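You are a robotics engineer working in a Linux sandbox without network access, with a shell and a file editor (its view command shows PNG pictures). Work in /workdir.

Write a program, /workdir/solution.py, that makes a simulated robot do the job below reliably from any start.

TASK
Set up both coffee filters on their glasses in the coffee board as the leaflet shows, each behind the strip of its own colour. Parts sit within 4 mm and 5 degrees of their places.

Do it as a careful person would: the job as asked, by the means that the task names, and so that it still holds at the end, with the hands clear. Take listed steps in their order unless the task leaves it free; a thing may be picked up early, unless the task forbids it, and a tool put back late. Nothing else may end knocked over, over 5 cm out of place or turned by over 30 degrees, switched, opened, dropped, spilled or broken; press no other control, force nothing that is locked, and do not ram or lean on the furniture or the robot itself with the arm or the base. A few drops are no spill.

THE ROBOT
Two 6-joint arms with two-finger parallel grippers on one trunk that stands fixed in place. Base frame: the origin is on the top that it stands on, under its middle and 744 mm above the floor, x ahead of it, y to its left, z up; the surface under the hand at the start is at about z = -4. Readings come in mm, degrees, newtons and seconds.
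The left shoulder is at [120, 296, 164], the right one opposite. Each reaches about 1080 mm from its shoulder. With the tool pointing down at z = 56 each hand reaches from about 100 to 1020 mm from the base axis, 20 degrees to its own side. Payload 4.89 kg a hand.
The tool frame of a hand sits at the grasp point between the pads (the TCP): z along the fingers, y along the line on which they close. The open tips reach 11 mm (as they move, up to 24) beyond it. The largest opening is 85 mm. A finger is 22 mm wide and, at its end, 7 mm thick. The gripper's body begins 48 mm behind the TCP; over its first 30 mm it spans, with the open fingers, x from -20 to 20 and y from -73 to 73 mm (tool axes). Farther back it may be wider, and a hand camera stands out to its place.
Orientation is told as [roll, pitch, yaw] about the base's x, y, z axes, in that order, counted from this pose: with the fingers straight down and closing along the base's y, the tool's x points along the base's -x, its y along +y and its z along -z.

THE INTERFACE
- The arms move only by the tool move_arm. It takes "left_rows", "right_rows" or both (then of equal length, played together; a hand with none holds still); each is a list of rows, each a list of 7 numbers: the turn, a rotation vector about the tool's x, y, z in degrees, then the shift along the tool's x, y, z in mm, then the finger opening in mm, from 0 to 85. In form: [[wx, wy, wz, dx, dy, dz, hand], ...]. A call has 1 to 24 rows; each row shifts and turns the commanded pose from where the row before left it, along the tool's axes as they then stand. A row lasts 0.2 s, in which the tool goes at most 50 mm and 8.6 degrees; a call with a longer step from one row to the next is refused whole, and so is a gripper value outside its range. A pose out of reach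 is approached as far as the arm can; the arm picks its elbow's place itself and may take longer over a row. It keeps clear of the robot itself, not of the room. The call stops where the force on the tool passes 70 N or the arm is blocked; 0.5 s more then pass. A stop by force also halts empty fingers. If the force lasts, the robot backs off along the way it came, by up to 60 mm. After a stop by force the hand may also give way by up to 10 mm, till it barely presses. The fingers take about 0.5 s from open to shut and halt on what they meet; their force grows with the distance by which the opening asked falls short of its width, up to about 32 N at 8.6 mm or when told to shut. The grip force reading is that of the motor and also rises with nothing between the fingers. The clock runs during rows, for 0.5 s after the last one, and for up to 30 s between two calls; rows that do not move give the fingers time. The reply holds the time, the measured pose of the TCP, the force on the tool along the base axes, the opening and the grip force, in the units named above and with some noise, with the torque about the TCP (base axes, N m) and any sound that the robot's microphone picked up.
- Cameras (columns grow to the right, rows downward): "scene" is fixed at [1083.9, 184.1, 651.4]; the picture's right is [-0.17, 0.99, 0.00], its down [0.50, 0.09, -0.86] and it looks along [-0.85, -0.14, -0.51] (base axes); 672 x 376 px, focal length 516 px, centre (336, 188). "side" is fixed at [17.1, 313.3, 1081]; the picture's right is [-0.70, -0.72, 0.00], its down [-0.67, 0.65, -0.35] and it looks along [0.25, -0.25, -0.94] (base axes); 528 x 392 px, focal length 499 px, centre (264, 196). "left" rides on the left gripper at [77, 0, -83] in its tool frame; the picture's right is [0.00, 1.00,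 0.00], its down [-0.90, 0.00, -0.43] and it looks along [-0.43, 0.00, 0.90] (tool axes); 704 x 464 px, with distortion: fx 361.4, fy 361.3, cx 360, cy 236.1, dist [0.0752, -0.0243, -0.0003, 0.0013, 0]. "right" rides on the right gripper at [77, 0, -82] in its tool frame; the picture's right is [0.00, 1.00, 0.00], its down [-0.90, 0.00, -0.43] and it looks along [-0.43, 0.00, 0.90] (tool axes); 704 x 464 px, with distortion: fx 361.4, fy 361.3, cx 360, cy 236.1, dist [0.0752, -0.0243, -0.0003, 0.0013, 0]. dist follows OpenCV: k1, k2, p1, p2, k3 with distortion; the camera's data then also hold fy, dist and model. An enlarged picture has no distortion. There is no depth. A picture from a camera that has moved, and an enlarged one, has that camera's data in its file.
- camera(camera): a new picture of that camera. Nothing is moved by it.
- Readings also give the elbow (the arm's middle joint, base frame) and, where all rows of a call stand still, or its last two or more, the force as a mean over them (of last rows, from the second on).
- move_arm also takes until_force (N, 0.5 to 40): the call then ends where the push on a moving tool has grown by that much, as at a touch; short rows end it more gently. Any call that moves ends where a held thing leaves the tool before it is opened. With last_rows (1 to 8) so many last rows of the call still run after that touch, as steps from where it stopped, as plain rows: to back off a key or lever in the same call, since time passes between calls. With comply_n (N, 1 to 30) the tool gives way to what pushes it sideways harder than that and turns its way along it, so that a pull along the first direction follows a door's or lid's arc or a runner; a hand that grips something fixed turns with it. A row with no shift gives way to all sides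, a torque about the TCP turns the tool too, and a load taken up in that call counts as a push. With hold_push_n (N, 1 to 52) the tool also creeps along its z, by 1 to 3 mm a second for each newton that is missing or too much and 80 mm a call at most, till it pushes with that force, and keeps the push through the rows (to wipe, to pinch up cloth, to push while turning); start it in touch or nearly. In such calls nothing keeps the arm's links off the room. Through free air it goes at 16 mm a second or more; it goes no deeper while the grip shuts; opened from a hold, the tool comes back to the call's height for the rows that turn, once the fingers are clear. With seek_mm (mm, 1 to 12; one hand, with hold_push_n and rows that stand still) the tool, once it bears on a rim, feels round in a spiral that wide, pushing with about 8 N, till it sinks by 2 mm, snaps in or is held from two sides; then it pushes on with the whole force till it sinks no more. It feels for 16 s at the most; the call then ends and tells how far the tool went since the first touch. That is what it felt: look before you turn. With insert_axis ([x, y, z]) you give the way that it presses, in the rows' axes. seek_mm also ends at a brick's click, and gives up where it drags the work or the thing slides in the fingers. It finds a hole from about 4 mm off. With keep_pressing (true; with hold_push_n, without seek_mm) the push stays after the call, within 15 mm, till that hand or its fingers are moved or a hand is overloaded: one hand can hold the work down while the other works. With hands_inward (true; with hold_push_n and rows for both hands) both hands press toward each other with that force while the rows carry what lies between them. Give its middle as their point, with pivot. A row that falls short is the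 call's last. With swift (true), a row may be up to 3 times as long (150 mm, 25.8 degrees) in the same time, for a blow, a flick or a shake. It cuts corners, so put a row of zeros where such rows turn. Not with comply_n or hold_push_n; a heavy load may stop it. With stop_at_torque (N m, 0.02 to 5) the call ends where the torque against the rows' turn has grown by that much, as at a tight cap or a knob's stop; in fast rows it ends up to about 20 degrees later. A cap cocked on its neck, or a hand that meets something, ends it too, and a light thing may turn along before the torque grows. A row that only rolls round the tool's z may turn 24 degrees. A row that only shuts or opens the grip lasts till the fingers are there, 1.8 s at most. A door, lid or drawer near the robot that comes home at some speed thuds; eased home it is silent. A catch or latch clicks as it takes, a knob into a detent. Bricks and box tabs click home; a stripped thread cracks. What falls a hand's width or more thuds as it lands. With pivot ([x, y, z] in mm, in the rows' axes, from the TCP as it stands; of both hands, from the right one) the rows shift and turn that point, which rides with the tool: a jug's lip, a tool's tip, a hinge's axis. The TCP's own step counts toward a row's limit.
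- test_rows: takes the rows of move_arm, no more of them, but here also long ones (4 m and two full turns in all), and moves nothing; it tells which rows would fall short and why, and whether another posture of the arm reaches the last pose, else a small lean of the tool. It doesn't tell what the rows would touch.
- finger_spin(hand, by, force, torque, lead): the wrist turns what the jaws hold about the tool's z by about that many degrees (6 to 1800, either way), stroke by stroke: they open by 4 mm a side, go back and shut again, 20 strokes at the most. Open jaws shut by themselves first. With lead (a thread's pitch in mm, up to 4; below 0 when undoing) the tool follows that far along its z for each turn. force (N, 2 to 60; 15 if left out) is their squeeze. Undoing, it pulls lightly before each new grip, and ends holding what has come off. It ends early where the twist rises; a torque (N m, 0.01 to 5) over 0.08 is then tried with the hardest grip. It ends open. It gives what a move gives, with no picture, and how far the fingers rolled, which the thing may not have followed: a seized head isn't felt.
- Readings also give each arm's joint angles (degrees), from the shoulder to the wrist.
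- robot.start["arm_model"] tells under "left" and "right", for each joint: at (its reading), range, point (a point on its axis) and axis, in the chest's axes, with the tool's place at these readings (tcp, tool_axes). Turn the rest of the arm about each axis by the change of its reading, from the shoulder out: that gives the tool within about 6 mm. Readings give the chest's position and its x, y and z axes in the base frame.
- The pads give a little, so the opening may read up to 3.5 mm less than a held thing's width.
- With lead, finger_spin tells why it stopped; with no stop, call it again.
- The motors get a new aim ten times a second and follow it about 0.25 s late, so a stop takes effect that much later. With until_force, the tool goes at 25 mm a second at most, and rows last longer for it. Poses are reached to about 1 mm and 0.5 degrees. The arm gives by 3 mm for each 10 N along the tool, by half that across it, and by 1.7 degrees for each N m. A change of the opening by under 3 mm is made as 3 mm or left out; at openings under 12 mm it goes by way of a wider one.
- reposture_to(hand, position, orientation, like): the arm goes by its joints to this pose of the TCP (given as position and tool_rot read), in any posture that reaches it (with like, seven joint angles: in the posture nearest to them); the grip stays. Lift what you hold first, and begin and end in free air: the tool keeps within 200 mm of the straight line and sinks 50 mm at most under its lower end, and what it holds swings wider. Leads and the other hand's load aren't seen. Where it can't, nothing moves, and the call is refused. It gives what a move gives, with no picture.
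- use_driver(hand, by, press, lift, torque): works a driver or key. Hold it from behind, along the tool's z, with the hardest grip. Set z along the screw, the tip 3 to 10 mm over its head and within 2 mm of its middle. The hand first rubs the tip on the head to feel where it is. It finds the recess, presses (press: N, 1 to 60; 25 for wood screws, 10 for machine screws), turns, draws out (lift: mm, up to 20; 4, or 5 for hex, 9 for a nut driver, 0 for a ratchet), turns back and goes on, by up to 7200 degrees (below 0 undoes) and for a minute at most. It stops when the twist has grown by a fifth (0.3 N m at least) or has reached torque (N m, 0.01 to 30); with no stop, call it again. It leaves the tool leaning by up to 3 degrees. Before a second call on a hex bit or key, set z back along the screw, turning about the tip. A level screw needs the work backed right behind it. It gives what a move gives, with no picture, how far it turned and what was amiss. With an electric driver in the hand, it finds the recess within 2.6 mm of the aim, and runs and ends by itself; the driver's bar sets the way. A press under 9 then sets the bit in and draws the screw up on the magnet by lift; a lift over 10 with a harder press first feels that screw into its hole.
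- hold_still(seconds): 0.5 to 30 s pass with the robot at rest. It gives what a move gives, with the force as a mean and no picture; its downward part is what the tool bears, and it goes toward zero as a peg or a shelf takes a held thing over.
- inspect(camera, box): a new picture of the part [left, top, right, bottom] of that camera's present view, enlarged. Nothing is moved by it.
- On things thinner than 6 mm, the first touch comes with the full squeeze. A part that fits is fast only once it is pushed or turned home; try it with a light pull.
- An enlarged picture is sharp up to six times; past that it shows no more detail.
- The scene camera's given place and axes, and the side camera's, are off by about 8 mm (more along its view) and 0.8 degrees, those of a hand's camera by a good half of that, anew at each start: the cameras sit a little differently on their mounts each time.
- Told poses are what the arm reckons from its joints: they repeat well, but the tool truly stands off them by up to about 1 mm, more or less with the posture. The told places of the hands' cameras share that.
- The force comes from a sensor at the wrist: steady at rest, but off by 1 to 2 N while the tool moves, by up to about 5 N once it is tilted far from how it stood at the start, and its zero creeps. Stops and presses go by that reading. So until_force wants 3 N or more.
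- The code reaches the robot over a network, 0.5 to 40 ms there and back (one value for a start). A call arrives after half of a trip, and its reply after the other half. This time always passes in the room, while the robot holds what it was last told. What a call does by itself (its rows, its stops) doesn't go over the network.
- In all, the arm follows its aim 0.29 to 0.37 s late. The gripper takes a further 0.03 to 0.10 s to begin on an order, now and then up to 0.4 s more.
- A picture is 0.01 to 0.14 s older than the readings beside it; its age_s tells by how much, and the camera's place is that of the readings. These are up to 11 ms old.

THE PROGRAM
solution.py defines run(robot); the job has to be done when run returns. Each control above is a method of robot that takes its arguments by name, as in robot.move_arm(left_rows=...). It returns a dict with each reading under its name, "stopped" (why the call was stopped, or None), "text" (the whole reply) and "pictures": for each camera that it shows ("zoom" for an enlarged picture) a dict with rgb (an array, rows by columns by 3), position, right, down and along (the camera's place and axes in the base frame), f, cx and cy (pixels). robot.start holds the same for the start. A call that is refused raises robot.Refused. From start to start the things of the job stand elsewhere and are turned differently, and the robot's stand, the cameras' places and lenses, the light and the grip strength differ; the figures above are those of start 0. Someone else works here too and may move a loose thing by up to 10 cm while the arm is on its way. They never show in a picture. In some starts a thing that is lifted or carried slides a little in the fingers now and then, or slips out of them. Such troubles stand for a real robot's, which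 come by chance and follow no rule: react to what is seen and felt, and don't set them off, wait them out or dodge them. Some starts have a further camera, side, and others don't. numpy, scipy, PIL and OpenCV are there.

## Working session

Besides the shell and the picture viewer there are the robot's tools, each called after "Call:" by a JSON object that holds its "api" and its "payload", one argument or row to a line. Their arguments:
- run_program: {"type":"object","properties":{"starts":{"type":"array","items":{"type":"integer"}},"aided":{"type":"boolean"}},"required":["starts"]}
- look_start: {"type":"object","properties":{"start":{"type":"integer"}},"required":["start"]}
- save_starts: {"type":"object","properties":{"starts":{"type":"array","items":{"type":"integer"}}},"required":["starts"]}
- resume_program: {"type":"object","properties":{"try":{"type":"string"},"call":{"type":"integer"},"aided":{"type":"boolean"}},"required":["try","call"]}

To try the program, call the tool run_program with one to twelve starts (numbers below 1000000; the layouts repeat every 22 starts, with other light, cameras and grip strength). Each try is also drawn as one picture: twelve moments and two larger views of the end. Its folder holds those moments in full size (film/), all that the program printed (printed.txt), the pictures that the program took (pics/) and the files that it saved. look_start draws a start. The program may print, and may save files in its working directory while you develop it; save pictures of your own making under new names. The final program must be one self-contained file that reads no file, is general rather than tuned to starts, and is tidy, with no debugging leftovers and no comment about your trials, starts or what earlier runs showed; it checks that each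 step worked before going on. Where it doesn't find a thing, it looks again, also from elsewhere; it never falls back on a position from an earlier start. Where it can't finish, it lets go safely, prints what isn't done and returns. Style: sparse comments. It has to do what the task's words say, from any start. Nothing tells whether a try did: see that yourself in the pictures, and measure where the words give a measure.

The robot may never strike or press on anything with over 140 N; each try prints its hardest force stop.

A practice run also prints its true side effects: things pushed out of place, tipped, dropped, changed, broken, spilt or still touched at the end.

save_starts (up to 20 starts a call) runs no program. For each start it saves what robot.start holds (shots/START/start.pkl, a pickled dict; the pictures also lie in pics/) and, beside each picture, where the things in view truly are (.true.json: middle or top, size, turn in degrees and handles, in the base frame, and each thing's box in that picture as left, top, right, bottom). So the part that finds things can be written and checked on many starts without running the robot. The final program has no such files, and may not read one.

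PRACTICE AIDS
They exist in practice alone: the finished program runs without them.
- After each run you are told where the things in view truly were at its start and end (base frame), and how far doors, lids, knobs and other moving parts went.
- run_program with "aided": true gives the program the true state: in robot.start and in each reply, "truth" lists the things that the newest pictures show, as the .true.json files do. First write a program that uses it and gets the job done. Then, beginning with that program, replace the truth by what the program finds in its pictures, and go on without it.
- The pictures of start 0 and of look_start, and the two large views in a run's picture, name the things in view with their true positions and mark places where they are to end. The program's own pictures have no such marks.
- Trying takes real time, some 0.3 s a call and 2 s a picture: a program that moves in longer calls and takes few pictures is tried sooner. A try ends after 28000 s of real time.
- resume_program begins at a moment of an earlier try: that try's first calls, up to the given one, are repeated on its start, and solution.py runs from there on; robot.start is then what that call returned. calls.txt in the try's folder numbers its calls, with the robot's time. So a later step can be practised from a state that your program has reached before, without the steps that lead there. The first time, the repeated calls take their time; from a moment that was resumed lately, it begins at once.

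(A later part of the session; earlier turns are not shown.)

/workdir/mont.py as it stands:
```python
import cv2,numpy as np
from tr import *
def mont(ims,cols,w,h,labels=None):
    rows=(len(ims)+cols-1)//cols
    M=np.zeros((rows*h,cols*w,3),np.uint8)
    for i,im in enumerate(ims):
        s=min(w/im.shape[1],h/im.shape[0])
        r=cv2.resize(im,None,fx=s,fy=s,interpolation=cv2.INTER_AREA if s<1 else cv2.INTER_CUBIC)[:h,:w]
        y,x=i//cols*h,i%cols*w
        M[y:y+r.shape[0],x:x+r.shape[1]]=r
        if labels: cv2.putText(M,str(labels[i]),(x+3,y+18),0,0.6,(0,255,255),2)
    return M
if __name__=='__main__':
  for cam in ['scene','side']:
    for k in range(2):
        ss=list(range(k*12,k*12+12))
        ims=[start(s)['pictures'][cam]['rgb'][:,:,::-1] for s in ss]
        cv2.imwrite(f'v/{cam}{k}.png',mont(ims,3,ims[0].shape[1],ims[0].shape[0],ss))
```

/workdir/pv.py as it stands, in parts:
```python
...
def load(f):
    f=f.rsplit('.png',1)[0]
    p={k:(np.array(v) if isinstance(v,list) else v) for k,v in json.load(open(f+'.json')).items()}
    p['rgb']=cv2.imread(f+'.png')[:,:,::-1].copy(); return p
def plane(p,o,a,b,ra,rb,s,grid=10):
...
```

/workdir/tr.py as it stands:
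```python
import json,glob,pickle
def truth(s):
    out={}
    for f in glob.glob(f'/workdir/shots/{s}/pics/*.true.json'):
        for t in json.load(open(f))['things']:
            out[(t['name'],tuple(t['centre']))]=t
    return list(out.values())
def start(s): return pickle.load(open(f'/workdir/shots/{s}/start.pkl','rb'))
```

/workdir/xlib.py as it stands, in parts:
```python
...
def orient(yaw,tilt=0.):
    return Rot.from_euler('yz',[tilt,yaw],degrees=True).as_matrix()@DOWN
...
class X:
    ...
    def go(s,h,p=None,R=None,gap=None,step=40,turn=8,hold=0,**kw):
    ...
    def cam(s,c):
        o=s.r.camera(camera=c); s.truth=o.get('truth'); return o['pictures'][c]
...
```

View /workdir/v/a.png

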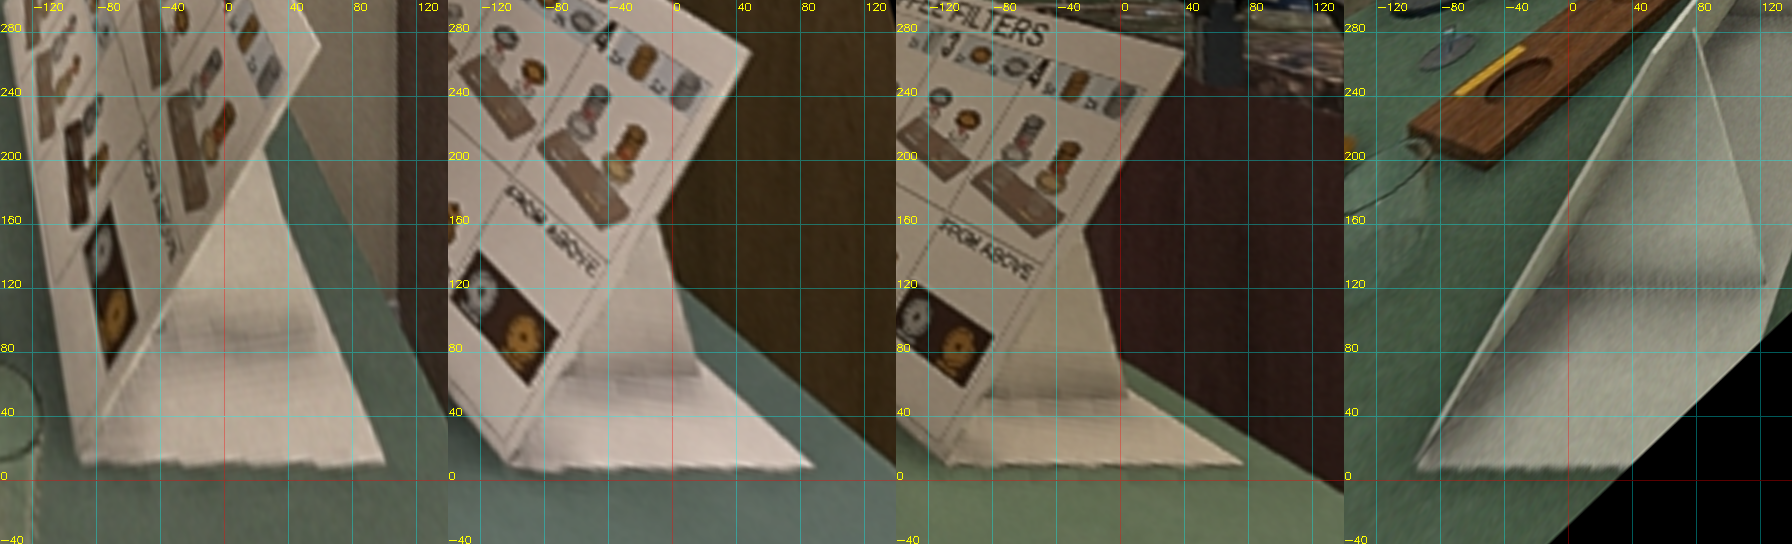

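```bash
cd /workdir; cat > src/10_head.py <<'E'
"""Sets up two coffee filters on their glasses in the coffee board.

Lengths are in mm and angles in degrees, in the base frame. A pose of a hand is
(x, y, z, yaw, tilt), with the tilt taken about the line on which the fingers close.
"""
import itertools
from dataclasses import dataclass, field
from functools import cached_property

import cv2
import numpy as np
from scipy import ndimage, optimize
from scipy.spatial.transform import Rotation

UP = np.array([0.0, 0.0, 1.0])
SIDES = {"left": 1, "right": -1}

BOARD = np.array([125.0, 55.0, 22.0])  # half length, half width, height
RECESS_X, RECESS_RADIUS = 65.0, 27.0
STRIP_Y, STRIP = -43.0, np.array([28.0, 6.0])
LEAFLET = np.array([210.0, 193.0, 265.0])  # half width, depth of its foot, height
LEAFLET_LEAN = np.radians(30)


class Trouble(Exception):
    """A step did not work."""


def wrap(angle):
    return (angle + 180) % 360 - 180


def length(vectors):
    return np.sqrt(np.sum(np.square(vectors), axis=-1))


def unit(vectors):
    return vectors / np.maximum(length(vectors), 1e-9)[..., None]


def heading(angle):
    angle = np.radians(angle)
    return np.stack([np.cos(angle), np.sin(angle), 0 * angle], -1)


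def bearing(vector):
    return np.degrees(np.arctan2(vector[..., 1], vector[..., 0]))


def grid(*axes):
    return np.stack(np.meshgrid(*axes, indexing="ij"), -1).reshape(-1, len(axes)).astype(float)


def from_frame(frame, points):
    """Points given in an upright frame (x, y, z, yaw), in the base frame."""
    frame, points = np.asarray(frame, float), np.asarray(points, float)
    yaw = frame[..., 3]
    return (frame[..., :3] + points[..., :1] * heading(yaw) + points[..., 1:2] * heading(yaw + 90)
            + points[..., 2:] * UP)


def into_frame(frame, points):
    return (points - frame[:3]) @ np.stack([heading(frame[3]), heading(frame[3] + 90), UP], -1)
E
cat > src/30_view.py <<'E'


# ---------------------------------------------------------------- pictures

class View:
    """A picture and its camera. The mount (shift, turn, change of focal length) corrects the told camera."""

    def __init__(self, picture, mount, blockers):
        self.mount, self.blockers = mount, blockers
        self.told_place = np.array(picture["position"], float)
        self.told_axes = np.array([picture[key] for key in ("right", "down", "along")], float).T
        self.focal = np.array([picture["f"], picture.get("fy", picture["f"])], float)
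        self.centre = np.array([picture["cx"], picture["cy"]], float) - 0.5
        self.dist = np.array(picture.get("dist", np.zeros(5)), float)
        self.rgb = np.asarray(picture["rgb"], np.uint8)

    @property
    def place(self):
        return self.told_place + self.told_axes @ self.mount[:3]

    @property
    def axes(self):
        return self.told_axes @ cv2.Rodrigues(np.radians(self.mount[3:6]))[0]

    def project(self, points):
        local = (np.asarray(points, float) - self.place) @ self.axes
        depth = np.maximum(local[..., 2], 1.0)
        x, y = local[..., 0] / depth, local[..., 1] / depth
        k1, k2, p1, p2, k3 = self.dist
        r2 = x * x + y * y
        gain = 1 + r2 * (k1 + r2 * (k2 + r2 * k3))
        bent = np.stack([x * gain + 2 * p1 * x * y + p2 * (r2 + 2 * x * x),
                         y * gain + 2 * p2 * x * y + p1 * (r2 + 2 * y * y)], -1)
        return np.where(r2[..., None] < 2.5, bent, -9) * self.focal * (1 + self.mount[6]) + self.centre

    def scale(self, point):
        """Pixels per mm at a point."""
        return self.focal[0] / max((point - self.told_place) @ self.told_axes[:, 2], 1.0)

    def sees(self, points, border=3):
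        """Which points lie in the picture and are not hidden by the robot."""
        points = np.asarray(points, float)
        pixels = self.project(points)
        inside = ((pixels > border) & (pixels < np.array(self.rgb.shape[1::-1]) - 1 - border)).all(-1)
        return inside & (sample(self.robot_depth, pixels, cv2.INTER_NEAREST) > length(points - self.place))

    @cached_property
    def robot_depth(self):
        depth = np.full(self.rgb.shape[:2], 1e5, np.float32)
        for corners in sorted(self.blockers, key=lambda c: -length(c.mean(0) - self.place)):
            local = (corners - self.place) @ self.axes
            if local[:, 2].max() > 20:
                flat = local[:, :2] / np.maximum(local[:, 2:], 10)
                flat *= 1 + self.dist[0] * np.minimum(length(flat), 0.85)[:, None] ** 2
                hull = cv2.convexHull((flat * self.focal + self.centre).astype(np.int32))
                cv2.fillConvexPoly(depth, hull, float(length(local.mean(0))))
        return depth

    @cached_property
    def tones(self):
        """Redness, blueness and brightness of each pixel, as logarithms."""
        red, green, blue = cv2.split(np.log(cv2.GaussianBlur(self.rgb.astype(np.float32), (0, 0), 0.8) + 6))
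        return cv2.merge([red - green, blue - green, green])

    @cached_property
    def table_tone(self):
        """The commonest green among the places where the table may be."""
        spots = grid(np.arange(-100, 600, 6), np.arange(-650, 650, 6), [0])
        tones = sample(self.tones, self.project(spots[self.sees(spots)]))
        tones = np.vstack([tones, self.tones[::40, ::40].reshape(-1, 3)])
        weights = np.clip(-0.02 - tones[:, 0], 0.002, 0.1) * (tones[:, 1] < 0.02) * (tones[:, 2] > 3.8)
        counts, reds, blues = np.histogram2d(*tones[:, :2].T, 60, [[-0.9, 0.3]] * 2, weights=weights)
        i, j = np.unravel_index(ndimage.gaussian_filter(counts, 1.5).argmax(), counts.shape)
        off = length(tones[:, :2] - [reds[i] + 0.01, blues[j] + 0.01])
        return np.median(tones[off <= max(0.08, off.min())], 0)

    def tone(self, points):
        """The tones at points, counted from the table's."""
        return sample(self.tones, self.project(points)) - self.table_tone


def sample(image, pixels, how=cv2.INTER_LINEAR):
    flat = np.asarray(pixels, np.float32).reshape(-1, 2)
    padded = np.zeros((len(flat) // 1024 + 1, 1024, 2), np.float32)
    padded.reshape(-1, 2)[:len(flat)] = flat
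    values = cv2.remap(image, padded, None, how, borderMode=cv2.BORDER_REPLICATE)
    return values.reshape(-1, *image.shape[2:])[:len(flat)].reshape(pixels.shape[:-1] + image.shape[2:])


def is_table(tone):
    red, blue, bright = np.moveaxis(tone, -1, 0)
    return (red > -0.16) & (red + 0.35 * blue < 0.09) & (blue > -0.2) & (blue < 0.14) & (bright > -0.8)


def is_wood(tone):
    red, blue, bright = np.moveaxis(tone, -1, 0)
    return (red + 0.4 * blue > 0.33) & (blue > -0.55) & (bright > -1.15) & (bright < 0.3)


def is_paper(tone):
    red, blue, bright = np.moveaxis(tone, -1, 0)
    return (red + 0.35 * blue > 0.12) & (red < 0.42) & (bright > -0.3)
E
cat > src/40_room.py <<'E'


# ---------------------------------------------------------------- the room

def climb(score, start, steps, rounds=6):
    """Pattern search; the score takes many candidates at once."""
    best, steps = np.array(start, float), np.array(steps, float)
    moves = grid(*[(0, -1, 1) if step else (0,) for step in steps])
    for _ in range(rounds):
        for _ in range(10):
            scores = score(best + moves * steps)
            best += moves[scores.argmax()] * steps
            if scores.argmax() == 0:
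                break
        steps *= 0.6
    return best, scores.max()


def find_table(views, level):
    """The table top as an upright frame at its middle, and its half sizes."""
    step = 12
    axis = np.arange(-1320, 1321, step)
    cells = grid(axis, axis, [level])
    green, other = np.zeros((2, len(cells)))
    for view in views:
        steep = unit(view.place - cells)[:, 2]
        weight = view.sees(cells) * (steep > 0.25) * np.minimum(1, 600 * steep / length(view.place - cells))
        table = is_table(view.tone(cells))
        green, other = np.maximum(green, weight * table), np.maximum(other, weight * ~table)
    votes = (np.where(green > 0.3 * other, 1.0, -0.5 * (other > 0)) - 0.01).reshape(len(axis), -1)
    best = -np.inf, None, None
    for yaw in np.arange(-45.0, 45.0):
        turned = ndimage.rotate(votes, -yaw, reshape=False, order=1)
        spans = [slice(len(axis) // 2 - 30, len(axis) // 2 + 30)] * 2
        for k in (0, 1) * 3:
            sums = np.cumsum(np.r_[0, turned[:, spans[1]].sum(1) if k == 0 else turned[spans[0]].sum(0)])
            end = max(1, (sums - np.minimum.accumulate(sums)).argmax())
            spans[k] = slice(sums[:end].argmin(), end)
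        total = turned[tuple(spans)].sum()
        if total > best[0]:
            best = total, yaw, np.array([[axis[span.start], axis[span.stop - 1]] for span in spans])
    _, yaw, limits = best
    return np.r_[from_frame([0, 0, level, yaw], np.r_[limits.mean(1), 0]), yaw], (np.ptp(limits, axis=1) + step) / 2


def board_likeness(view, frames):
    """How well a picture shows wood, two bright strips and table all round at each of these frames."""
    frames = frames[:, None]
    wood = grid([-118, -100, -20, 0, 20, 100, 118], [-48, -20, 20, 48], [BOARD[2]])
    strips = grid([-83, -65, -47, 47, 65, 83], [STRIP_Y - 2, STRIP_Y + 2], [BOARD[2]])
    around = np.vstack([grid(np.linspace(-110, 110, 6), [-72, 72], [11]), grid([-142, 142], [-40, 0, 40], [11])])
    wood, strips, around = (from_frame(frames, points) for points in (wood, strips, around))
    tones = view.tone(wood)
    lift = view.tone(strips)[..., 2] - np.median(tones[..., 2], axis=1)[:, None]
    return (0.5 * (is_wood(tones) & view.sees(wood)).mean(1) + 0.3 * np.clip(lift / 0.45, 0, 1).mean(1)
            + 0.2 * is_table(view.tone(around)).mean(1))


def find_board(views, level):
    """The board's rough frame, with the strips on its -y side, or None."""
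    step = 4
    xs, ys = np.arange(-400, 900, step), np.arange(-900, 900, step)
    cells = grid(xs, ys, [level + BOARD[2]])
    best = None, 0.72
    for view in views:
        wood = (is_wood(view.tone(cells)) & view.sees(cells)).reshape(len(xs), -1)
        labels, _ = ndimage.label(ndimage.binary_opening(ndimage.binary_closing(wood), iterations=2))
        shares = np.bincount(labels.ravel()) * step ** 2 / (4 * BOARD[0] * BOARD[1])
        for label in np.flatnonzero((shares > 0.3) & (shares < 2.2)):
            middle = cells[labels.ravel() == label].mean(0)
            frames = grid(*[np.arange(-30, 31, 10)] * 2, [level], np.arange(0, 360, 8)) + np.r_[middle[:2], 0, 0]
            for frame in frames[np.argsort(-board_likeness(view, frames))[:4]]:
                found = climb(lambda many: board_likeness(view, many), frame, [6, 6, 0, 4], 4)
                best = max(best, found, key=lambda pair: pair[1])
    return best[0]


def find_leaflet(views, board):
    """The frame at the middle of the leaflet's front edge, from its outline against the table."""
    def on_sheet(xs, heights):
        return np.array([[x, z * np.tan(LEAFLET_LEAN), z] for x in xs for z in heights])

    across, heights = np.linspace(-200, 200, 9), [8, 20, 50, 90, 140, 200, 250]
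    sheet = on_sheet(across, heights)
    beside = np.vstack([on_sheet([-235, -220, 220, 235], heights[:4]), grid(across, [-8, -22], [0])])

    def likeness(frames):
        inner, outer = from_frame(frames[:, None], sheet), from_frame(frames[:, None], beside)
        total = np.zeros(len(frames))
        for view in views:
            tones = view.tone(inner)
            votes = (view.sees(inner) * (0.5 * is_paper(tones) - 1.5 * is_table(tones))).sum(1)
            tones = view.tone(outer)
            votes += (view.sees(outer) * (0.7 * is_table(tones) - 1.0 * is_paper(tones))).sum(1)
            total += votes * min(1.0, 600 / length(view.place - board[:3]))
        return total

    guesses = grid(np.arange(-240, 241, 30), np.arange(90, 400, 20), [0], np.arange(-36, 37, 9))
    frames = np.c_[from_frame(board, guesses[:, :3]), board[3] + guesses[:, 3]]
    found = [climb(likeness, frame, [12, 12, 0, 4], 4) for frame in frames[np.argsort(-likeness(frames))[:4]]]
    return max(found, key=lambda pair: pair[1])[0]
E
cat > src/20_body.py <<'E'


# ---------------------------------------------------------------- the robot's body

UPPER_ARM, FOREARM, WRIST_OFFSET, WRIST_LINK, TOOL_LENGTH = 425.0, 392.0, 134.0, 100.0, 242.0
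PLATE = np.array([100.0, 100.0, 12.0])  # under each arm: half sizes and height
POLE = [((0, 0, 0), (0, 0, 22), 56), ((32, 0, 92), (-115, 0, 92), 34),
        ((-15, 0, 100), (-140, 0, 680), 24), ((-140, 0, 680), (-60, 0, 1000), 34),
        ((-20, -60, 1060), (-20, 60, 1060), 100)]


def shoulder(hand):
    return np.array([60.0, 420.0 * SIDES[hand], 164.0])


def other(hand):
    return "left" if hand == "right" else "right"


def tip_reach(gap):
    """How far the fingertips reach beyond the TCP at an opening."""
    return np.sqrt(57.15 ** 2 - (gap / 2 - 5.7) ** 2) - 32.85


def tool_axes(poses):
    ahead, tilt = heading(poses[..., 3]), np.radians(poses[..., 4:5])
    return np.stack([np.sin(tilt) * UP - np.cos(tilt) * ahead, heading(poses[..., 3] + 90),
                     -np.cos(tilt) * UP - np.sin(tilt) * ahead], -1)


def solve_arm(hand, poses):
    """The links as capsules (end, end, radius) for many poses, and how far the joints stay from their limits."""
    side, base, axes = SIDES[hand], shoulder(hand), tool_axes(poses)
    along = axes[..., 2]
    wrist = poses[:, :3] - TOOL_LENGTH * along
    reach = length((wrist - base)[:, :2])
    swing = bearing(wrist - base) + side * np.degrees(np.arcsin(WRIST_OFFSET / np.maximum(reach, WRIST_OFFSET)))
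    ahead, inward = heading(swing), heading(swing - 90 * side)
    link = side * np.cross(inward, along)
    bend = np.degrees(np.arcsin(np.minimum(length(link), 1)))
    link = unit(link)
    knuckle = wrist - WRIST_LINK * link
    out, rise = np.sum((knuckle - base) * ahead, 1), knuckle[:, 2] - base[2]
    span = np.hypot(out, rise)
    lean = np.arctan2(out, rise) - np.arccos(np.clip(
        (UPPER_ARM ** 2 + span ** 2 - FOREARM ** 2) / (2 * UPPER_ARM * span), -1, 1))
    elbow = base + UPPER_ARM * (ahead * np.sin(lean)[:, None] + UP * np.cos(lean)[:, None])
    roll = np.degrees(np.arctan2(-np.sum(axes[..., 1] * link, 1), -np.sum(axes[..., 0] * link, 1)))
    slack = np.min([3 * (162 - abs(wrap(swing))), 3 * (165 - abs(roll)), 3 * (np.degrees(lean) + 85),
                    3 * (bend - 25), span - 156, 795 - span, reach - 165], 0)
    links = {"shoulder": (base + 38 * inward, base + 158 * inward, 62),
             "upper arm": (base + 138 * inward, elbow + 138 * inward, 52),
             "elbow": (elbow + 10 * inward, elbow + 150 * inward, 62),
             "forearm": (elbow + 7 * inward, knuckle - 127 * inward, 42),
             "wrist 1": (knuckle - 147 * inward, knuckle - 7 * inward, 42),
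             "wrist 2": (knuckle - 20 * link, knuckle + 100 * link, 42),
             "wrist 3": (wrist - 20 * along, wrist + 135 * along, 42)}
    return links, slack


def hand_spheres(gap):
    """Spheres (x, y, z, radius) in the tool's frame that fill the fingers, the gripper and its camera."""
    tip, half = tip_reach(gap), gap / 2
    finger = [(x, half + 4, tip - 3.5, 4) for x in (-7.5, 0, 7.5)]
    finger += [(x, half + 7, tip - back, 7.5) for x in (-4.5, 4.5) for back in (13, 23, 33)]
    finger += [(x, half + y, tip - 49, 11) for x in (-6, 6) for y in (9, 23)]
    finger += [(0, half / 2 + 37, tip / 2 - 62, 16), (0, 50, -80, 17), (0, half / 2 + 8, tip / 2 - 62, 20)]
    body = [(0, 0, -72, 26), (0, 0, -100, 40), (-45, 0, -85, 17), (-45, 0, -102, 17),
            (56, 0, -108, 12), (84, 0, -95, 23)]
    return np.vstack([finger, np.array(finger) * [1, -1, 1, 1], body])


def fixed_capsules():
    posts = [(shoulder(hand) + low * UP, shoulder(hand) + high * UP, radius)
             for hand in SIDES for low, high, radius in ((-164, -150, 76), (-150, 12, 62))]
    return posts + [(np.array(a, float), np.array(b, float), radius) for a, b, radius in POLE]


def arm_capsules(hand, pose):
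    links, _ = solve_arm(hand, pose[None])
    axes = tool_axes(pose)
    gripper = [((0, -50, -55), (0, 50, -55), 28), ((0, -48, -5), (0, 48, -5), 25), ((-45, 0, -92), (84, 0, -95), 24)]
    return ([(a[0], b[0], radius) for a, b, radius in links.values()]
            + [(pose[:3] + axes @ a, pose[:3] + axes @ b, radius) for a, b, radius in gripper])


def robot_hulls(poses, gaps, camera):
    """Point sets whose hulls cover the robot, as a camera may see it."""
    ball = unit(grid(*[(-1, 0, 1)] * 3))
    capsules, hulls = fixed_capsules(), []
    for hand, pose in poses.items():
        capsules += arm_capsules(hand, pose)[:4 if hand == camera else None]
        hulls.append(shoulder(hand) * [1, 1, 0] + grid((-1, 1), (-1, 1), (0, 1)) * PLATE)
    if camera in poses:
        tip, half = tip_reach(gaps[camera]), gaps[camera] / 2
        for box in (grid((-14, 14), (half - 2, half + 17), (tip - 42, tip + 3)),
                    grid((-22, 22), (half - 2, half + 38), (tip - 60, tip - 36)),
                    grid((-22, 22), (0, 75), (-75, -42))):
            hulls += [poses[camera][:3] + (box * [1, y, 1]) @ tool_axes(poses[camera]).T for y in (-1, 1)]
    return hulls + [np.vstack([a + radius * ball, b + radius * ball]) for a, b, radius in capsules]
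E
cat > build.sh <<'E'
#!/bin/sh
cd /workdir; cat src/[0-8]*.py > lib.py; if [ -n "$1" ]; then cat lib.py "$@" > solution.py; fi
E
chmod +x build.sh; ./build.sh
cat > t1.py <<'E'
from lib import *
from tr import *
from mont import mont
import json,glob,time,sys
L=json.load(open('layouts.json'))
def views(st,cams=None):
    poses={h:np.r_[st[h+'_position'],0,0] for h in SIDES}; gaps={h:85 for h in SIDES}
    return [View(p,np.zeros(7),robot_hulls(poses,gaps,c)) for c,p in st['pictures'].items() if not cams or c in cams]
def tru(s,n):
    for t in L[str(s%22)]:
        if n in t['name']:
            f=np.r_[t['centre'][:2],t['foot_top_z'][0],t['yaw']]
            if n=='leaf': f[:3]=from_frame(f,[0,-96.5,0])
            return f
    return np.full(4,np.nan)
if __name__=='__main__':
  S=sorted((int(d.split('/')[-1]) for d in glob.glob('shots/*')),key=lambda s:(s%22,s))
  for s in S:
    t=time.time(); V=views(start(s),sys.argv[1:])
    tb,half=find_table(V,-4); b=find_board(V,-4)
    o=f'{s%22} {s} table {tb[[0,1,3]].round()} {2*half} '
    if b is not None:
        d=b-tru(s,'board'); d[3]=wrap(d[3]); l=find_leaflet(V,b); e=l-tru(s,'leaf'); e[3]=wrap(e[3])
        k=int(round(wrap(b[3]+180-tb[3])/90)); n=heading(tb[3]+90*k); 
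        o+=f'wall {tb[3]+90*k} {n@tb[:3]+half[k%2]:.0f} board {d[[0,1,3]].round()} leaf {e[[0,1,3]].round()}'
    print(o,f'{time.time()-t:.1f}s',flush=True)
E
python3 t1.py scene left right
```

```text
0 0 table [346. -30.   5.] [ 792. 1212.] wall 95.0 546 board [-5. 16.  1.] leaf [-3.  2. -0.] 0.4s
0 22 table [351. -54.   3.] [ 756. 1260.]  0.2s
1 1 table [359.   2.  10.] [ 696. 1236.] wall 100.0 558 board [14. -8.  0.] leaf [ 3. -5. -1.] 0.5s
1 23 table [315.  13.  10.] [ 804. 1224.]  0.2s
2 2 table [386. -48.  10.] [ 780. 1248.] wall 100.0 510 board [3. 6. 1.] leaf [-1.  5.  0.] 0.4s
2 24 table [360. -59.   8.] [ 804. 1260.] wall 98.0 522 board [  3. -25.  -1.] leaf [-0. -0. -0.] 0.4s
3 3 table [268. -66. -15.] [ 756. 1248.]  0.3s
3 25 table [273. -69. -13.] [ 792. 1224.] wall 77.0 606 board [18.  1.  0.] leaf [ 9. -1.  1.] 0.4s
4 4 table [323.  28.   6.] [ 828. 1224.] wall 96.0 606 board [ 5. 15. -1.] leaf [ 1.  7. -0.] 0.4s
4 26 table [333.  -7.   7.] [ 816. 1236.] wall 97.0 570 board [  9. -20.   0.] leaf [ 0. -4.  0.] 0.4s
5 5 table [254.   8.  -5.] [ 828. 1224.] wall 85.0 642 board [-14.  13.  -0.] leaf [-2. 15. -3.] 0.4s
5 27 table [252.  -6.  -4.] [ 828. 1236.] wall 86.0 630 board [-15.  27.   1.] leaf [-1.  5. -0.] 0.3s
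6 6 table [ 330. -102.    0.] [ 816. 1224.] wall 90.0 510 board [-0. 15. -1.] leaf [-7. 12.  0.] 0.3s
6 28 table [ 346. -114.   -1.] [ 804. 1236.] wall 89.0 510 board [ 8.  3. -1.] leaf [-0.  4.  1.] 0.3s
6 1040 table [339. -96.  -2.] [ 816. 1236.] wall 88.0 534 board [ 0. 19. -1.] leaf [-3. 15. -1.] 0.4s
6 3042 table [ 316. -108.   -1.] [ 816. 1224.] wall 89.0 510 board [-20.   9.   1.] leaf [-4.  9. -1.] 0.4s
6 5044 table [ 340. -120.   -1.] [ 816. 1248.] wall 89.0 510 board [ 0.  6. -2.] leaf [-2. 10.  0.] 0.4s
6 7046 table [ 352. -108.   -1.] [ 792. 1224.] wall 89.0 510 board [15. 21. -1.] leaf [5. 9. 0.] 0.4s
6 9048 table [ 334. -108.   -1.] [ 828. 1248.] wall 89.0 522 board [-7. 16.  1.] leaf [ 2.  1. -0.] 0.4s
6 110050 table [ 326. -107.   -2.] [ 816. 1236.] wall 88.0 522 board [-17. -22.  -0.] leaf [0. 3. 2.] 0.4s
7 7 table [330.  -5.  -3.] [ 816. 1164.] wall 87.0 594 board [-15.  15.  -1.] leaf [-12.  10.   0.] 0.4s
7 29 table [340. -54.  -3.] [ 816. 1236.] wall 87.0 582 board [ -1. -10.   1.] leaf [-1.  1.  1.] 0.4s
7 220051 table [312. -24.   0.] [ 828. 1188.] wall 90.0 570 board [-12. -13.  -1.] leaf [-4.  9. -0.] 0.4s
8 8 table [348. -72.   0.] [ 852. 1260.] wall 90.0 558 board [nan nan nan] leaf [ 4. -8.  2.] 0.4s
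8 30 table [356. -90.   1.] [ 840. 1260.] wall 91.0 534 board [nan nan nan] leaf [-2. -6.  1.] 0.4s
8 330052 table [349. -54.   1.] [ 828. 1236.] wall 91.0 558 board [nan nan nan] leaf [-9. -3. -0.] 0.4s
9 9 table [228. -53. -13.] [ 840. 1260.] wall 77.0 630 board [-22.  -4.  -2.] leaf [-4. 14. -3.] 0.4s
9 31 table [213. -37. -13.] [ 732. 1236.] wall 77.0 630 board [-6.  3. -0.] leaf [5. 6. 0.] 0.4s
9 440053 table [228. -30. -15.] [ 732. 1248.]  0.2s
10 10 table [213. -39. -15.] [ 708. 1224.] wall 75.0 630 board [23.  7.  0.] leaf [10. 10. -2.] 0.4s
10 32 table [202. -59. -13.] [ 816. 1260.]  0.2s
10 550054 table [216. -50. -13.] [ 744. 1236.] wall 77.0 618 board [ 5. -4. -0.] leaf [5. 5. 1.] 0.4s
11 11 table [107. -65.   4.] [ 816. 1236.] wall -86.0 690 board [-7. -1. -1.] leaf [nan nan nan] 0.4s
11 33 table [145. -63.   6.] [ 792. 1248.] wall -84.0 702 board [30. 25.  1.] leaf [nan nan nan] 0.4s
11 660055 table [ 196. -101.    2.] [ 684. 1140.] wall -88.0 678 board [-1. 21. -1.] leaf [nan nan nan] 0.4s
12 12 table [350. 128.   9.] [ 744. 1236.] wall 99.0 690 board [-16. -35.   0.] leaf [ 2. 10.  1.] 0.4s
12 34 table [325.  94.   9.] [ 804. 1248.] wall 99.0 666 board [  9. -18.  -1.] leaf [ 3. -7. -1.] 0.4s
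12 770056 table [349. 129.  10.] [ 744. 1224.] wall 100.0 678 board [-5.  6.  0.] leaf [ 0.  1. -0.] 0.4s
13 13 table [334. 144.   1.] [ 828. 1248.] wall 91.0 762 board [-8. 14.  1.] leaf [-2. -1. -0.] 0.5s
13 35 table [364. 138.   1.] [ 744. 1236.] wall 91.0 750 board [ 30. -14.  -1.] leaf [ 5.  4. -0.] 0.4s
13 880057 table [333. 150.   1.] [ 828. 1236.] wall 91.0 762 board [-9. 15.  1.] leaf [-7.  4.  0.] 0.4s
14 14 table [280.  36.  11.] [ 816. 1248.]  0.2s
14 36 table [290.  20.  11.] [ 828. 1236.] wall 101.0 582 board [-10.  -9.   2.] leaf [-9.  3. -1.] 0.4s
14 990058 table [295.  56.  13.] [ 804. 1164.] wall 103.0 570 board [ 6. -1. -2.] leaf [ 3. -2. -1.] 0.5s
15 15 table [346. -18.   6.] [ 840. 1200.] wall 96.0 546 board [-11.   2.   0.] leaf [-11.   9.  -1.] 0.6s
15 37 table [453.   1.   7.] [ 648. 1176.] wall 97.0 534 board [19. 19.  0.] leaf [1. 4. 0.] 0.4s
16 16 table [ 321. -101.   -2.] [ 828. 1248.] wall 88.0 534 board [-3. 16. -1.] leaf [-1. 10. -1.] 0.4s
16 38 table [ 312. -108.    0.] [ 828. 1236.] wall 90.0 510 board [-6. -0. -1.] leaf [-2. -3.  1.] 0.4s
17 17 table [315. -58.  -4.] [ 792. 1260.] wall 86.0 594 board [  4. -29.  -2.] leaf [ 1.  5. -1.] 0.4s
17 39 table [304. -45.  -4.] [ 792. 1236.] wall 86.0 594 board [-1. -9. -0.] leaf [-4. -0. -0.] 0.4s
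17 2041 table [311. -21.  -5.] [ 804. 1200.] wall 85.0 606 board [-4. -2.  1.] leaf [-0.  5. -0.] 0.4s
17 4043 table [292. -35.  -8.] [ 768. 1248.]  0.2s
17 6045 table [316. -46.  -4.] [ 816. 1260.] wall 86.0 606 board [10. -1. -0.] leaf [ 4. 14. -0.] 0.4s
17 8047 table [298. -46.  -3.] [ 828. 1224.] wall 87.0 582 board [-6. 12. -0.] leaf [-2. 15.  0.] 0.5s
17 10049 table [303. -51.  -4.] [ 816. 1248.] wall 86.0 594 board [501. 403.   2.] leaf [356. 371.  28.] 0.4s
17 123459 table [316. -40.  -4.] [ 792. 1224.] wall 86.0 594 board [  5. -38.   2.] leaf [-2. 12.  0.] 0.4s
18 18 table [289. 195.  34.] [1236.  828.] wall 34.0 966 board [-2.  5.  1.] leaf [-0.  6. -1.] 0.4s
19 19 table [ 351. -121.   -5.] [ 804. 1248.] wall 85.0 534 board [nan nan nan] leaf [12.  2.  0.] 0.4s
20 20 table [274. -92. -15.] [ 804. 1224.]  0.2s
21 21 table [315. -58.  -4.] [ 816. 1236.] wall 86.0 582 board [-22.  -3.   1.] leaf [ 8.  4. -0.] 0.4s
```

```bash
cd /workdir; cat > t2.py <<'E'
from t1 import *
ims=[];lab=[]
for s in (22,23,3,440053,32,14,4043,10049,20):
    v=views(start(s),['scene'])[0]
    t=v.tones-v.table_tone
    m=np.dstack([is_paper(t),is_table(t),is_wood(t)]).astype(np.uint8)*255
    m[v.robot_depth<1e4]//=3
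    ims+=[v.rgb[...,::-1],m]
    b=tru(s,'board'); f,sc=climb(lambda m:board_likeness(v,m),b,[15,15,0,4])
    lab+=[s,f'{sc:.2f} {v.table_tone.round(2)}']
cv2.imwrite('v/a.png',mont(ims,4,500,280,lab))
E
python3 t2.py
```

```text
(no output)
```

View /workdir/v/a.png

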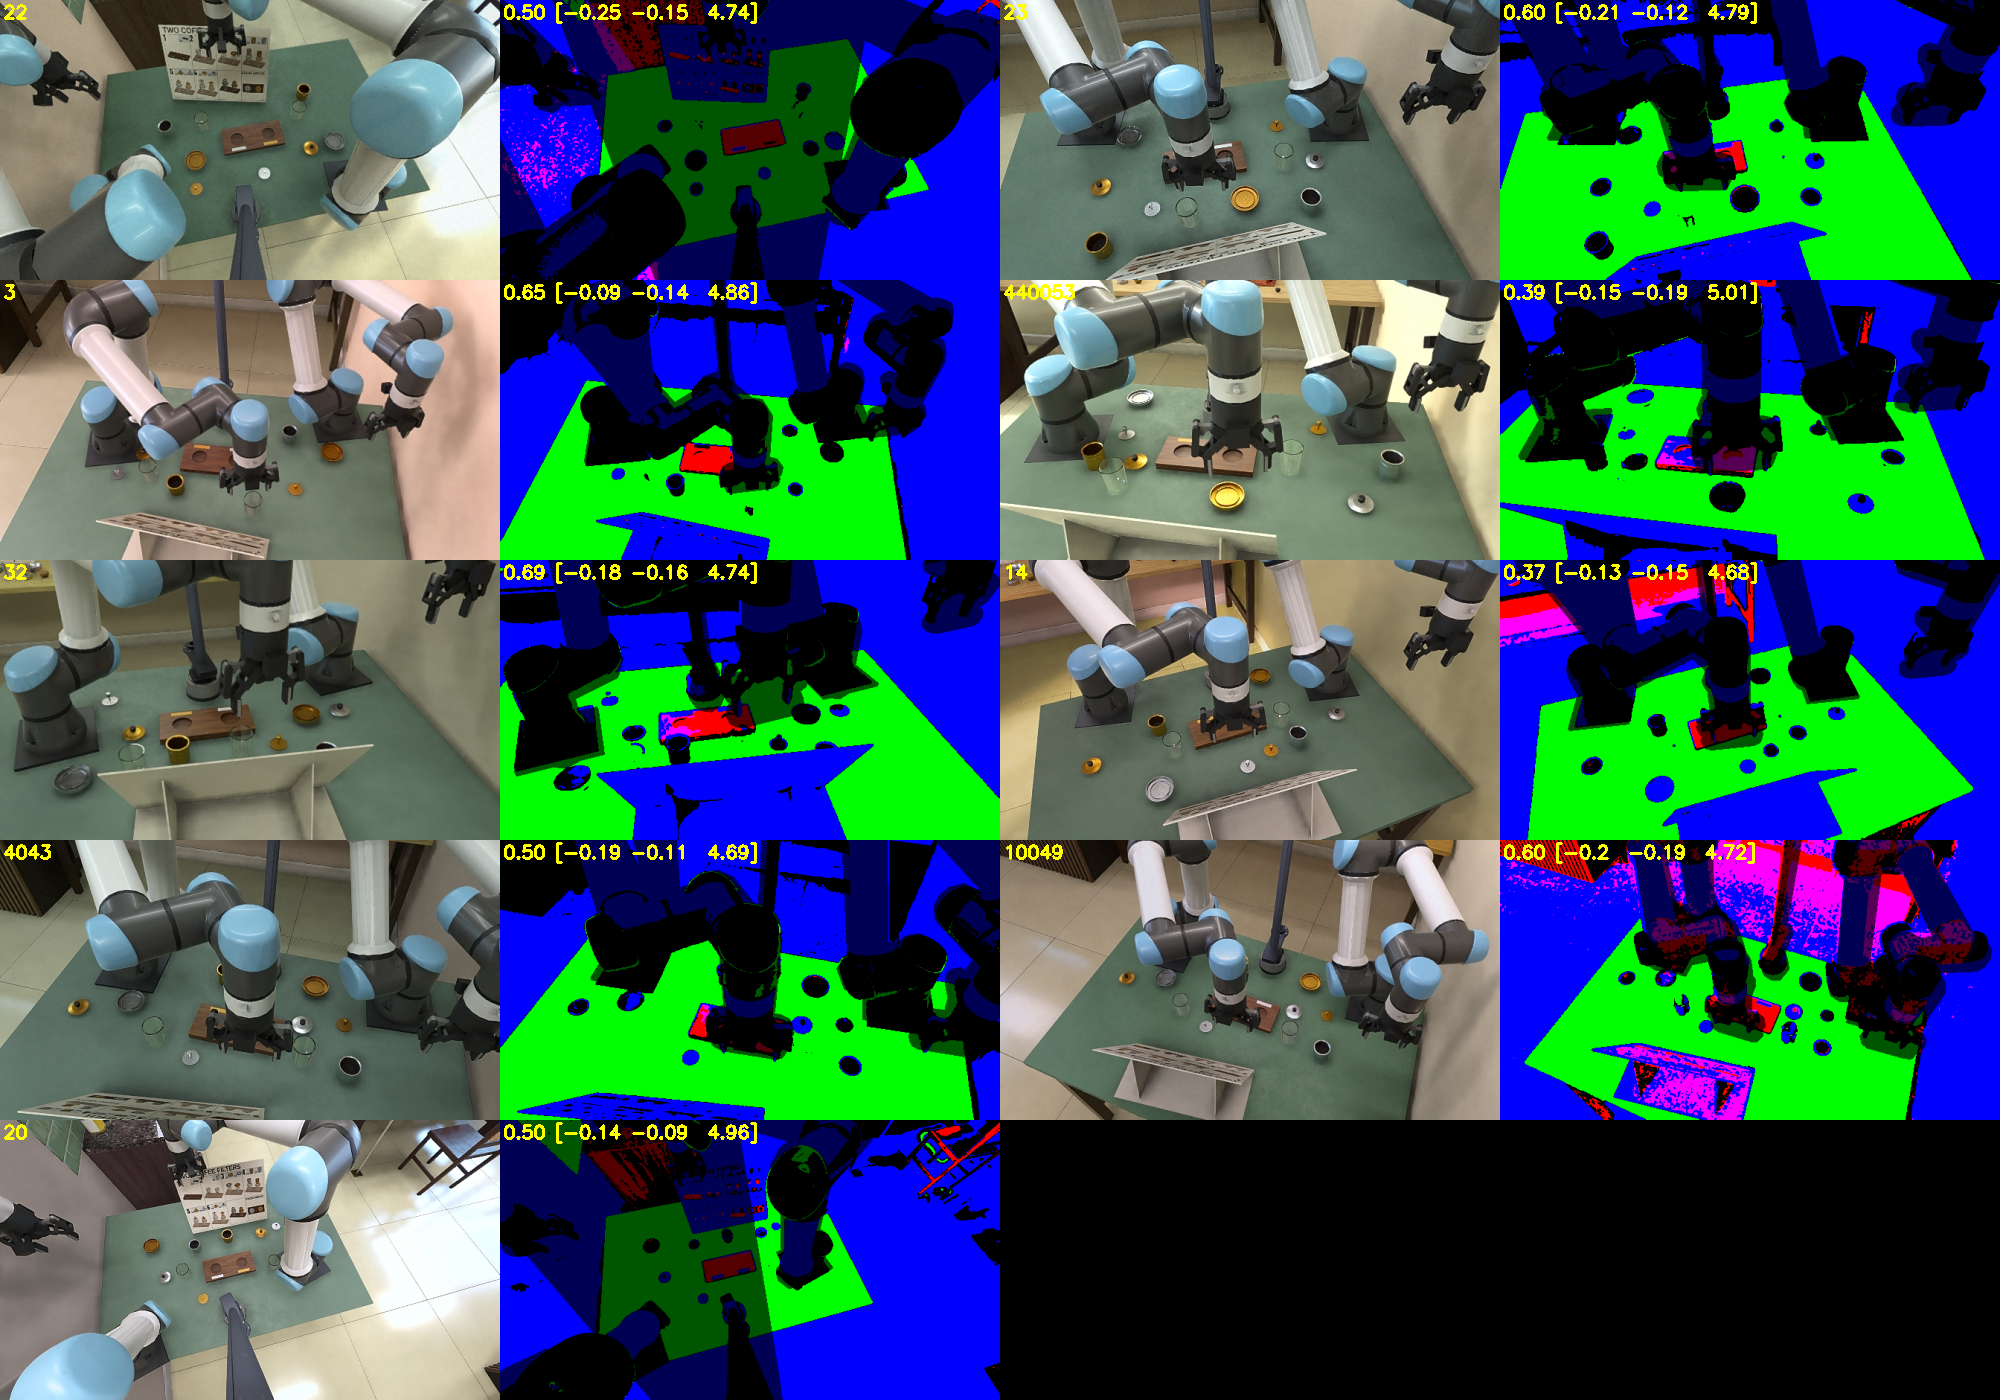

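```bash
cd /workdir; cat > e4.py <<'E'
def run(robot):
    x=X(robot)
    x.go('right',[420,-150,400]); x.go('right',[330,-260,330],orient(120,-30),hold=2); x.cam('right')
    x.go('right',[220,-260,230],orient(125,-40),hold=2); x.cam('right')
    x.go('left',[400,300,420],orient(-60,0));x.go('left',[250,200,420],orient(-110,-40),hold=2); x.cam('left')
    x.go('left',[250,200,620],orient(-130,-70),hold=2); x.cam('left')
    x.go('right',[400,-260,330],orient(90,0)); x.go('left',[400,300,420],orient(-60,0))
    x.go('right',[150,-120,250],orient(90,0)); x.go('right',[-30,-110,170],orient(90,0),hold=2); x.cam('right')
    x.go('right',[130,-110,170],orient(90,0)); x.go('right',[130,0,150],orient(175,0),hold=2); x.cam('right')
E
cat xlib.py e4.py > solution.py
```

```text
(no output)
```

Call:
{"api": "run_program", "payload": {
  "starts": [13]
}}

```text
start 13: the program ran to its end; ended at 30 s after 18 calls; force stops 0; side effects: none; picture: runs/010_start13/film.png
truly, at the start (base frame, mm): coffee glass middle [369.0, 350.0, 30.0], turned -89.0 degrees; silver filter plate middle [417.0, 61.0, 3.0], turned -64.0 degrees; silver filter chamber middle [227.0, 328.0, 20.0], turned 116.0 degrees; silver filter press middle [389.0, 191.0, 8.0], turned 72.0 degrees; silver filter lid middle [462.0, 297.0, 6.0], turned -78.0 degrees; coffee glass middle [286.0, -85.0, 30.0], turned -72.0 degrees; gold filter plate middle [258.0, 456.0, 3.0], turned 59.0 degrees; gold filter chamber middle [405.0, -165.0, 20.0], turned -101.0 degrees; gold filter press middle [181.0, 623.0, 8.0], turned 28.0 degrees; gold filter lid middle [314.0, -240.0, 6.0], turned -100.0 degrees; coffee board middle [271.0, 134.0, 3.0], turned -89.0 degrees; coffee filter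 leaflet middle [618.0, 243.0, 125.0], turned -90.0 degrees
truly, at the end (base frame, mm): coffee glass middle [369.0, 350.0, 30.0], turned -89.0 degrees; silver filter plate middle [417.0, 61.0, 3.0], turned -64.0 degrees; silver filter chamber middle [227.0, 328.0, 20.0], turned 116.0 degrees; silver filter press middle [389.0, 191.0, 8.0], turned 72.0 degrees; silver filter lid middle [462.0, 297.0, 6.0], turned -78.0 degrees; coffee glass middle [286.0, -85.0, 30.0], turned -72.0 degrees; gold filter plate middle [258.0, 456.0, 3.0], turned 59.0 degrees; gold filter chamber middle [405.0, -165.0, 20.0], turned -101.0 degrees; gold filter press middle [181.0, 623.0, 8.0], turned 28.0 degrees; gold filter lid middle [314.0, -240.0, 6.0], turned -100.0 degrees; coffee board middle [271.0, 134.0, 3.0], turned -89.0 degrees; coffee filter leaflet middle [618.0, 243.0, 125.0], turned -90.0 degrees
right -> [ 420. -150.  400.] at [420.4, -149.4, 400.3] [0.2, 0.0, 0.0] F [0.1, 0.1, 0.8] gap 85.1 0.0 t 1.9  
right -> [ 330. -260.  330.] at [330.0, -260.4, 330.5] [0.0, -29.8, 120.0] F [1.6, 1.1, -1.0] gap 85.1 0.0 t 6.2  
right -> [ 220. -260.  230.] at [221.1, -259.9, 230.9] [-0.3, -39.8, 125.0] F [3.2, 0.4, -1.4] gap 85.1 0.1 t 8.1  
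left -> [400. 300. 420.] at [399.6, 299.9, 420.3] [-0.1, 0.0, -59.7] F [-0.2, 0.1, -0.1] gap 85.1 0.1 t 11.2  
left -> [250. 200. 420.] at [249.5, 201.1, 420.2] [0.2, -39.8, -110.3] F [2.4, 1.0, -1.3] gap 85.1 0.1 t 13.8  
left -> [250. 200. 620.] at [250.1, 200.2, 619.1] [-0.1, -70.2, -130.1] F [2.4, 1.2, -2.2] gap 85.1 0.0 t 15.9  
right -> [ 400. -260.  330.] at [399.8, -259.2, 330.7] [-0.1, 0.3, 89.9] F [0.0, 0.2, -0.3] gap 85.1 0.0 t 18.0  
left -> [400. 300. 420.] at [400.6, 299.7, 420.7] [0.0, 0.0, -60.1] F [0.2, -0.3, 0.2] gap 85.1 0.0 t 21.1  
right -> [ 150. -120.  250.] at [149.0, -120.9, 249.4] [-0.3, 0.4, 90.0] F [0.2, 0.0, 0.4] gap 85.1 0.0 t 23.4  
right -> [ -30. -110.  170.] at [-29.3, -110.0, 170.7] [0.0, -0.3, 89.9] F [0.3, 0.2, 0.2] gap 85.1 0.1 t 25.5  
right -> [ 130. -110.  170.] at [129.4, -109.4, 169.5] [0.4, -0.2, 90.0] F [-0.4, 0.0, 0.8] gap 85.1 0.0 t 27.0  
right -> [130.   0. 150.] at [130.4, -0.2, 149.7] [0.1, 0.3, 175.0] F [0.3, -0.1, -0.3] gap 85.1 0.1 t 30.2
```

```bash
cd /workdir; python3 - <<'E'
from pv import *
from tr import *
from mont import mont
import glob
fs=sorted(glob.glob('runs/010*/pics/*.png'))[4:]
P=[load(f) for f in fs]
ims=[plane(P[i],[0,0,0],[1,0,0],[0,0,1],(-180,120),(-40,220),1.6,40) for i in (1,2,4)]
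ims+=[plane(start(1)['pictures']['side'],[0,0,0],[1,0,0],[0,0,1],(-180,120),(-40,220),1.6,40)]
ims+=[plane(P[i],[0,0,95],[1,0,0],[0,1,0],(-180,120),(-130,130),1.6,40) for i in (4,5)]
ims+=[plane(P[5],[0,0,35],[1,0,0],[0,1,0],(-180,120),(-130,130),1.6,40)]
ims+=[plane(P[3],[0,0,0],[1,0,0],[0,0,1],(-400,200),(500,1020),.8,100)]
cv2.imwrite('v/a.png',mont(ims,4,480,416))
E
```

```text
(no output)
```

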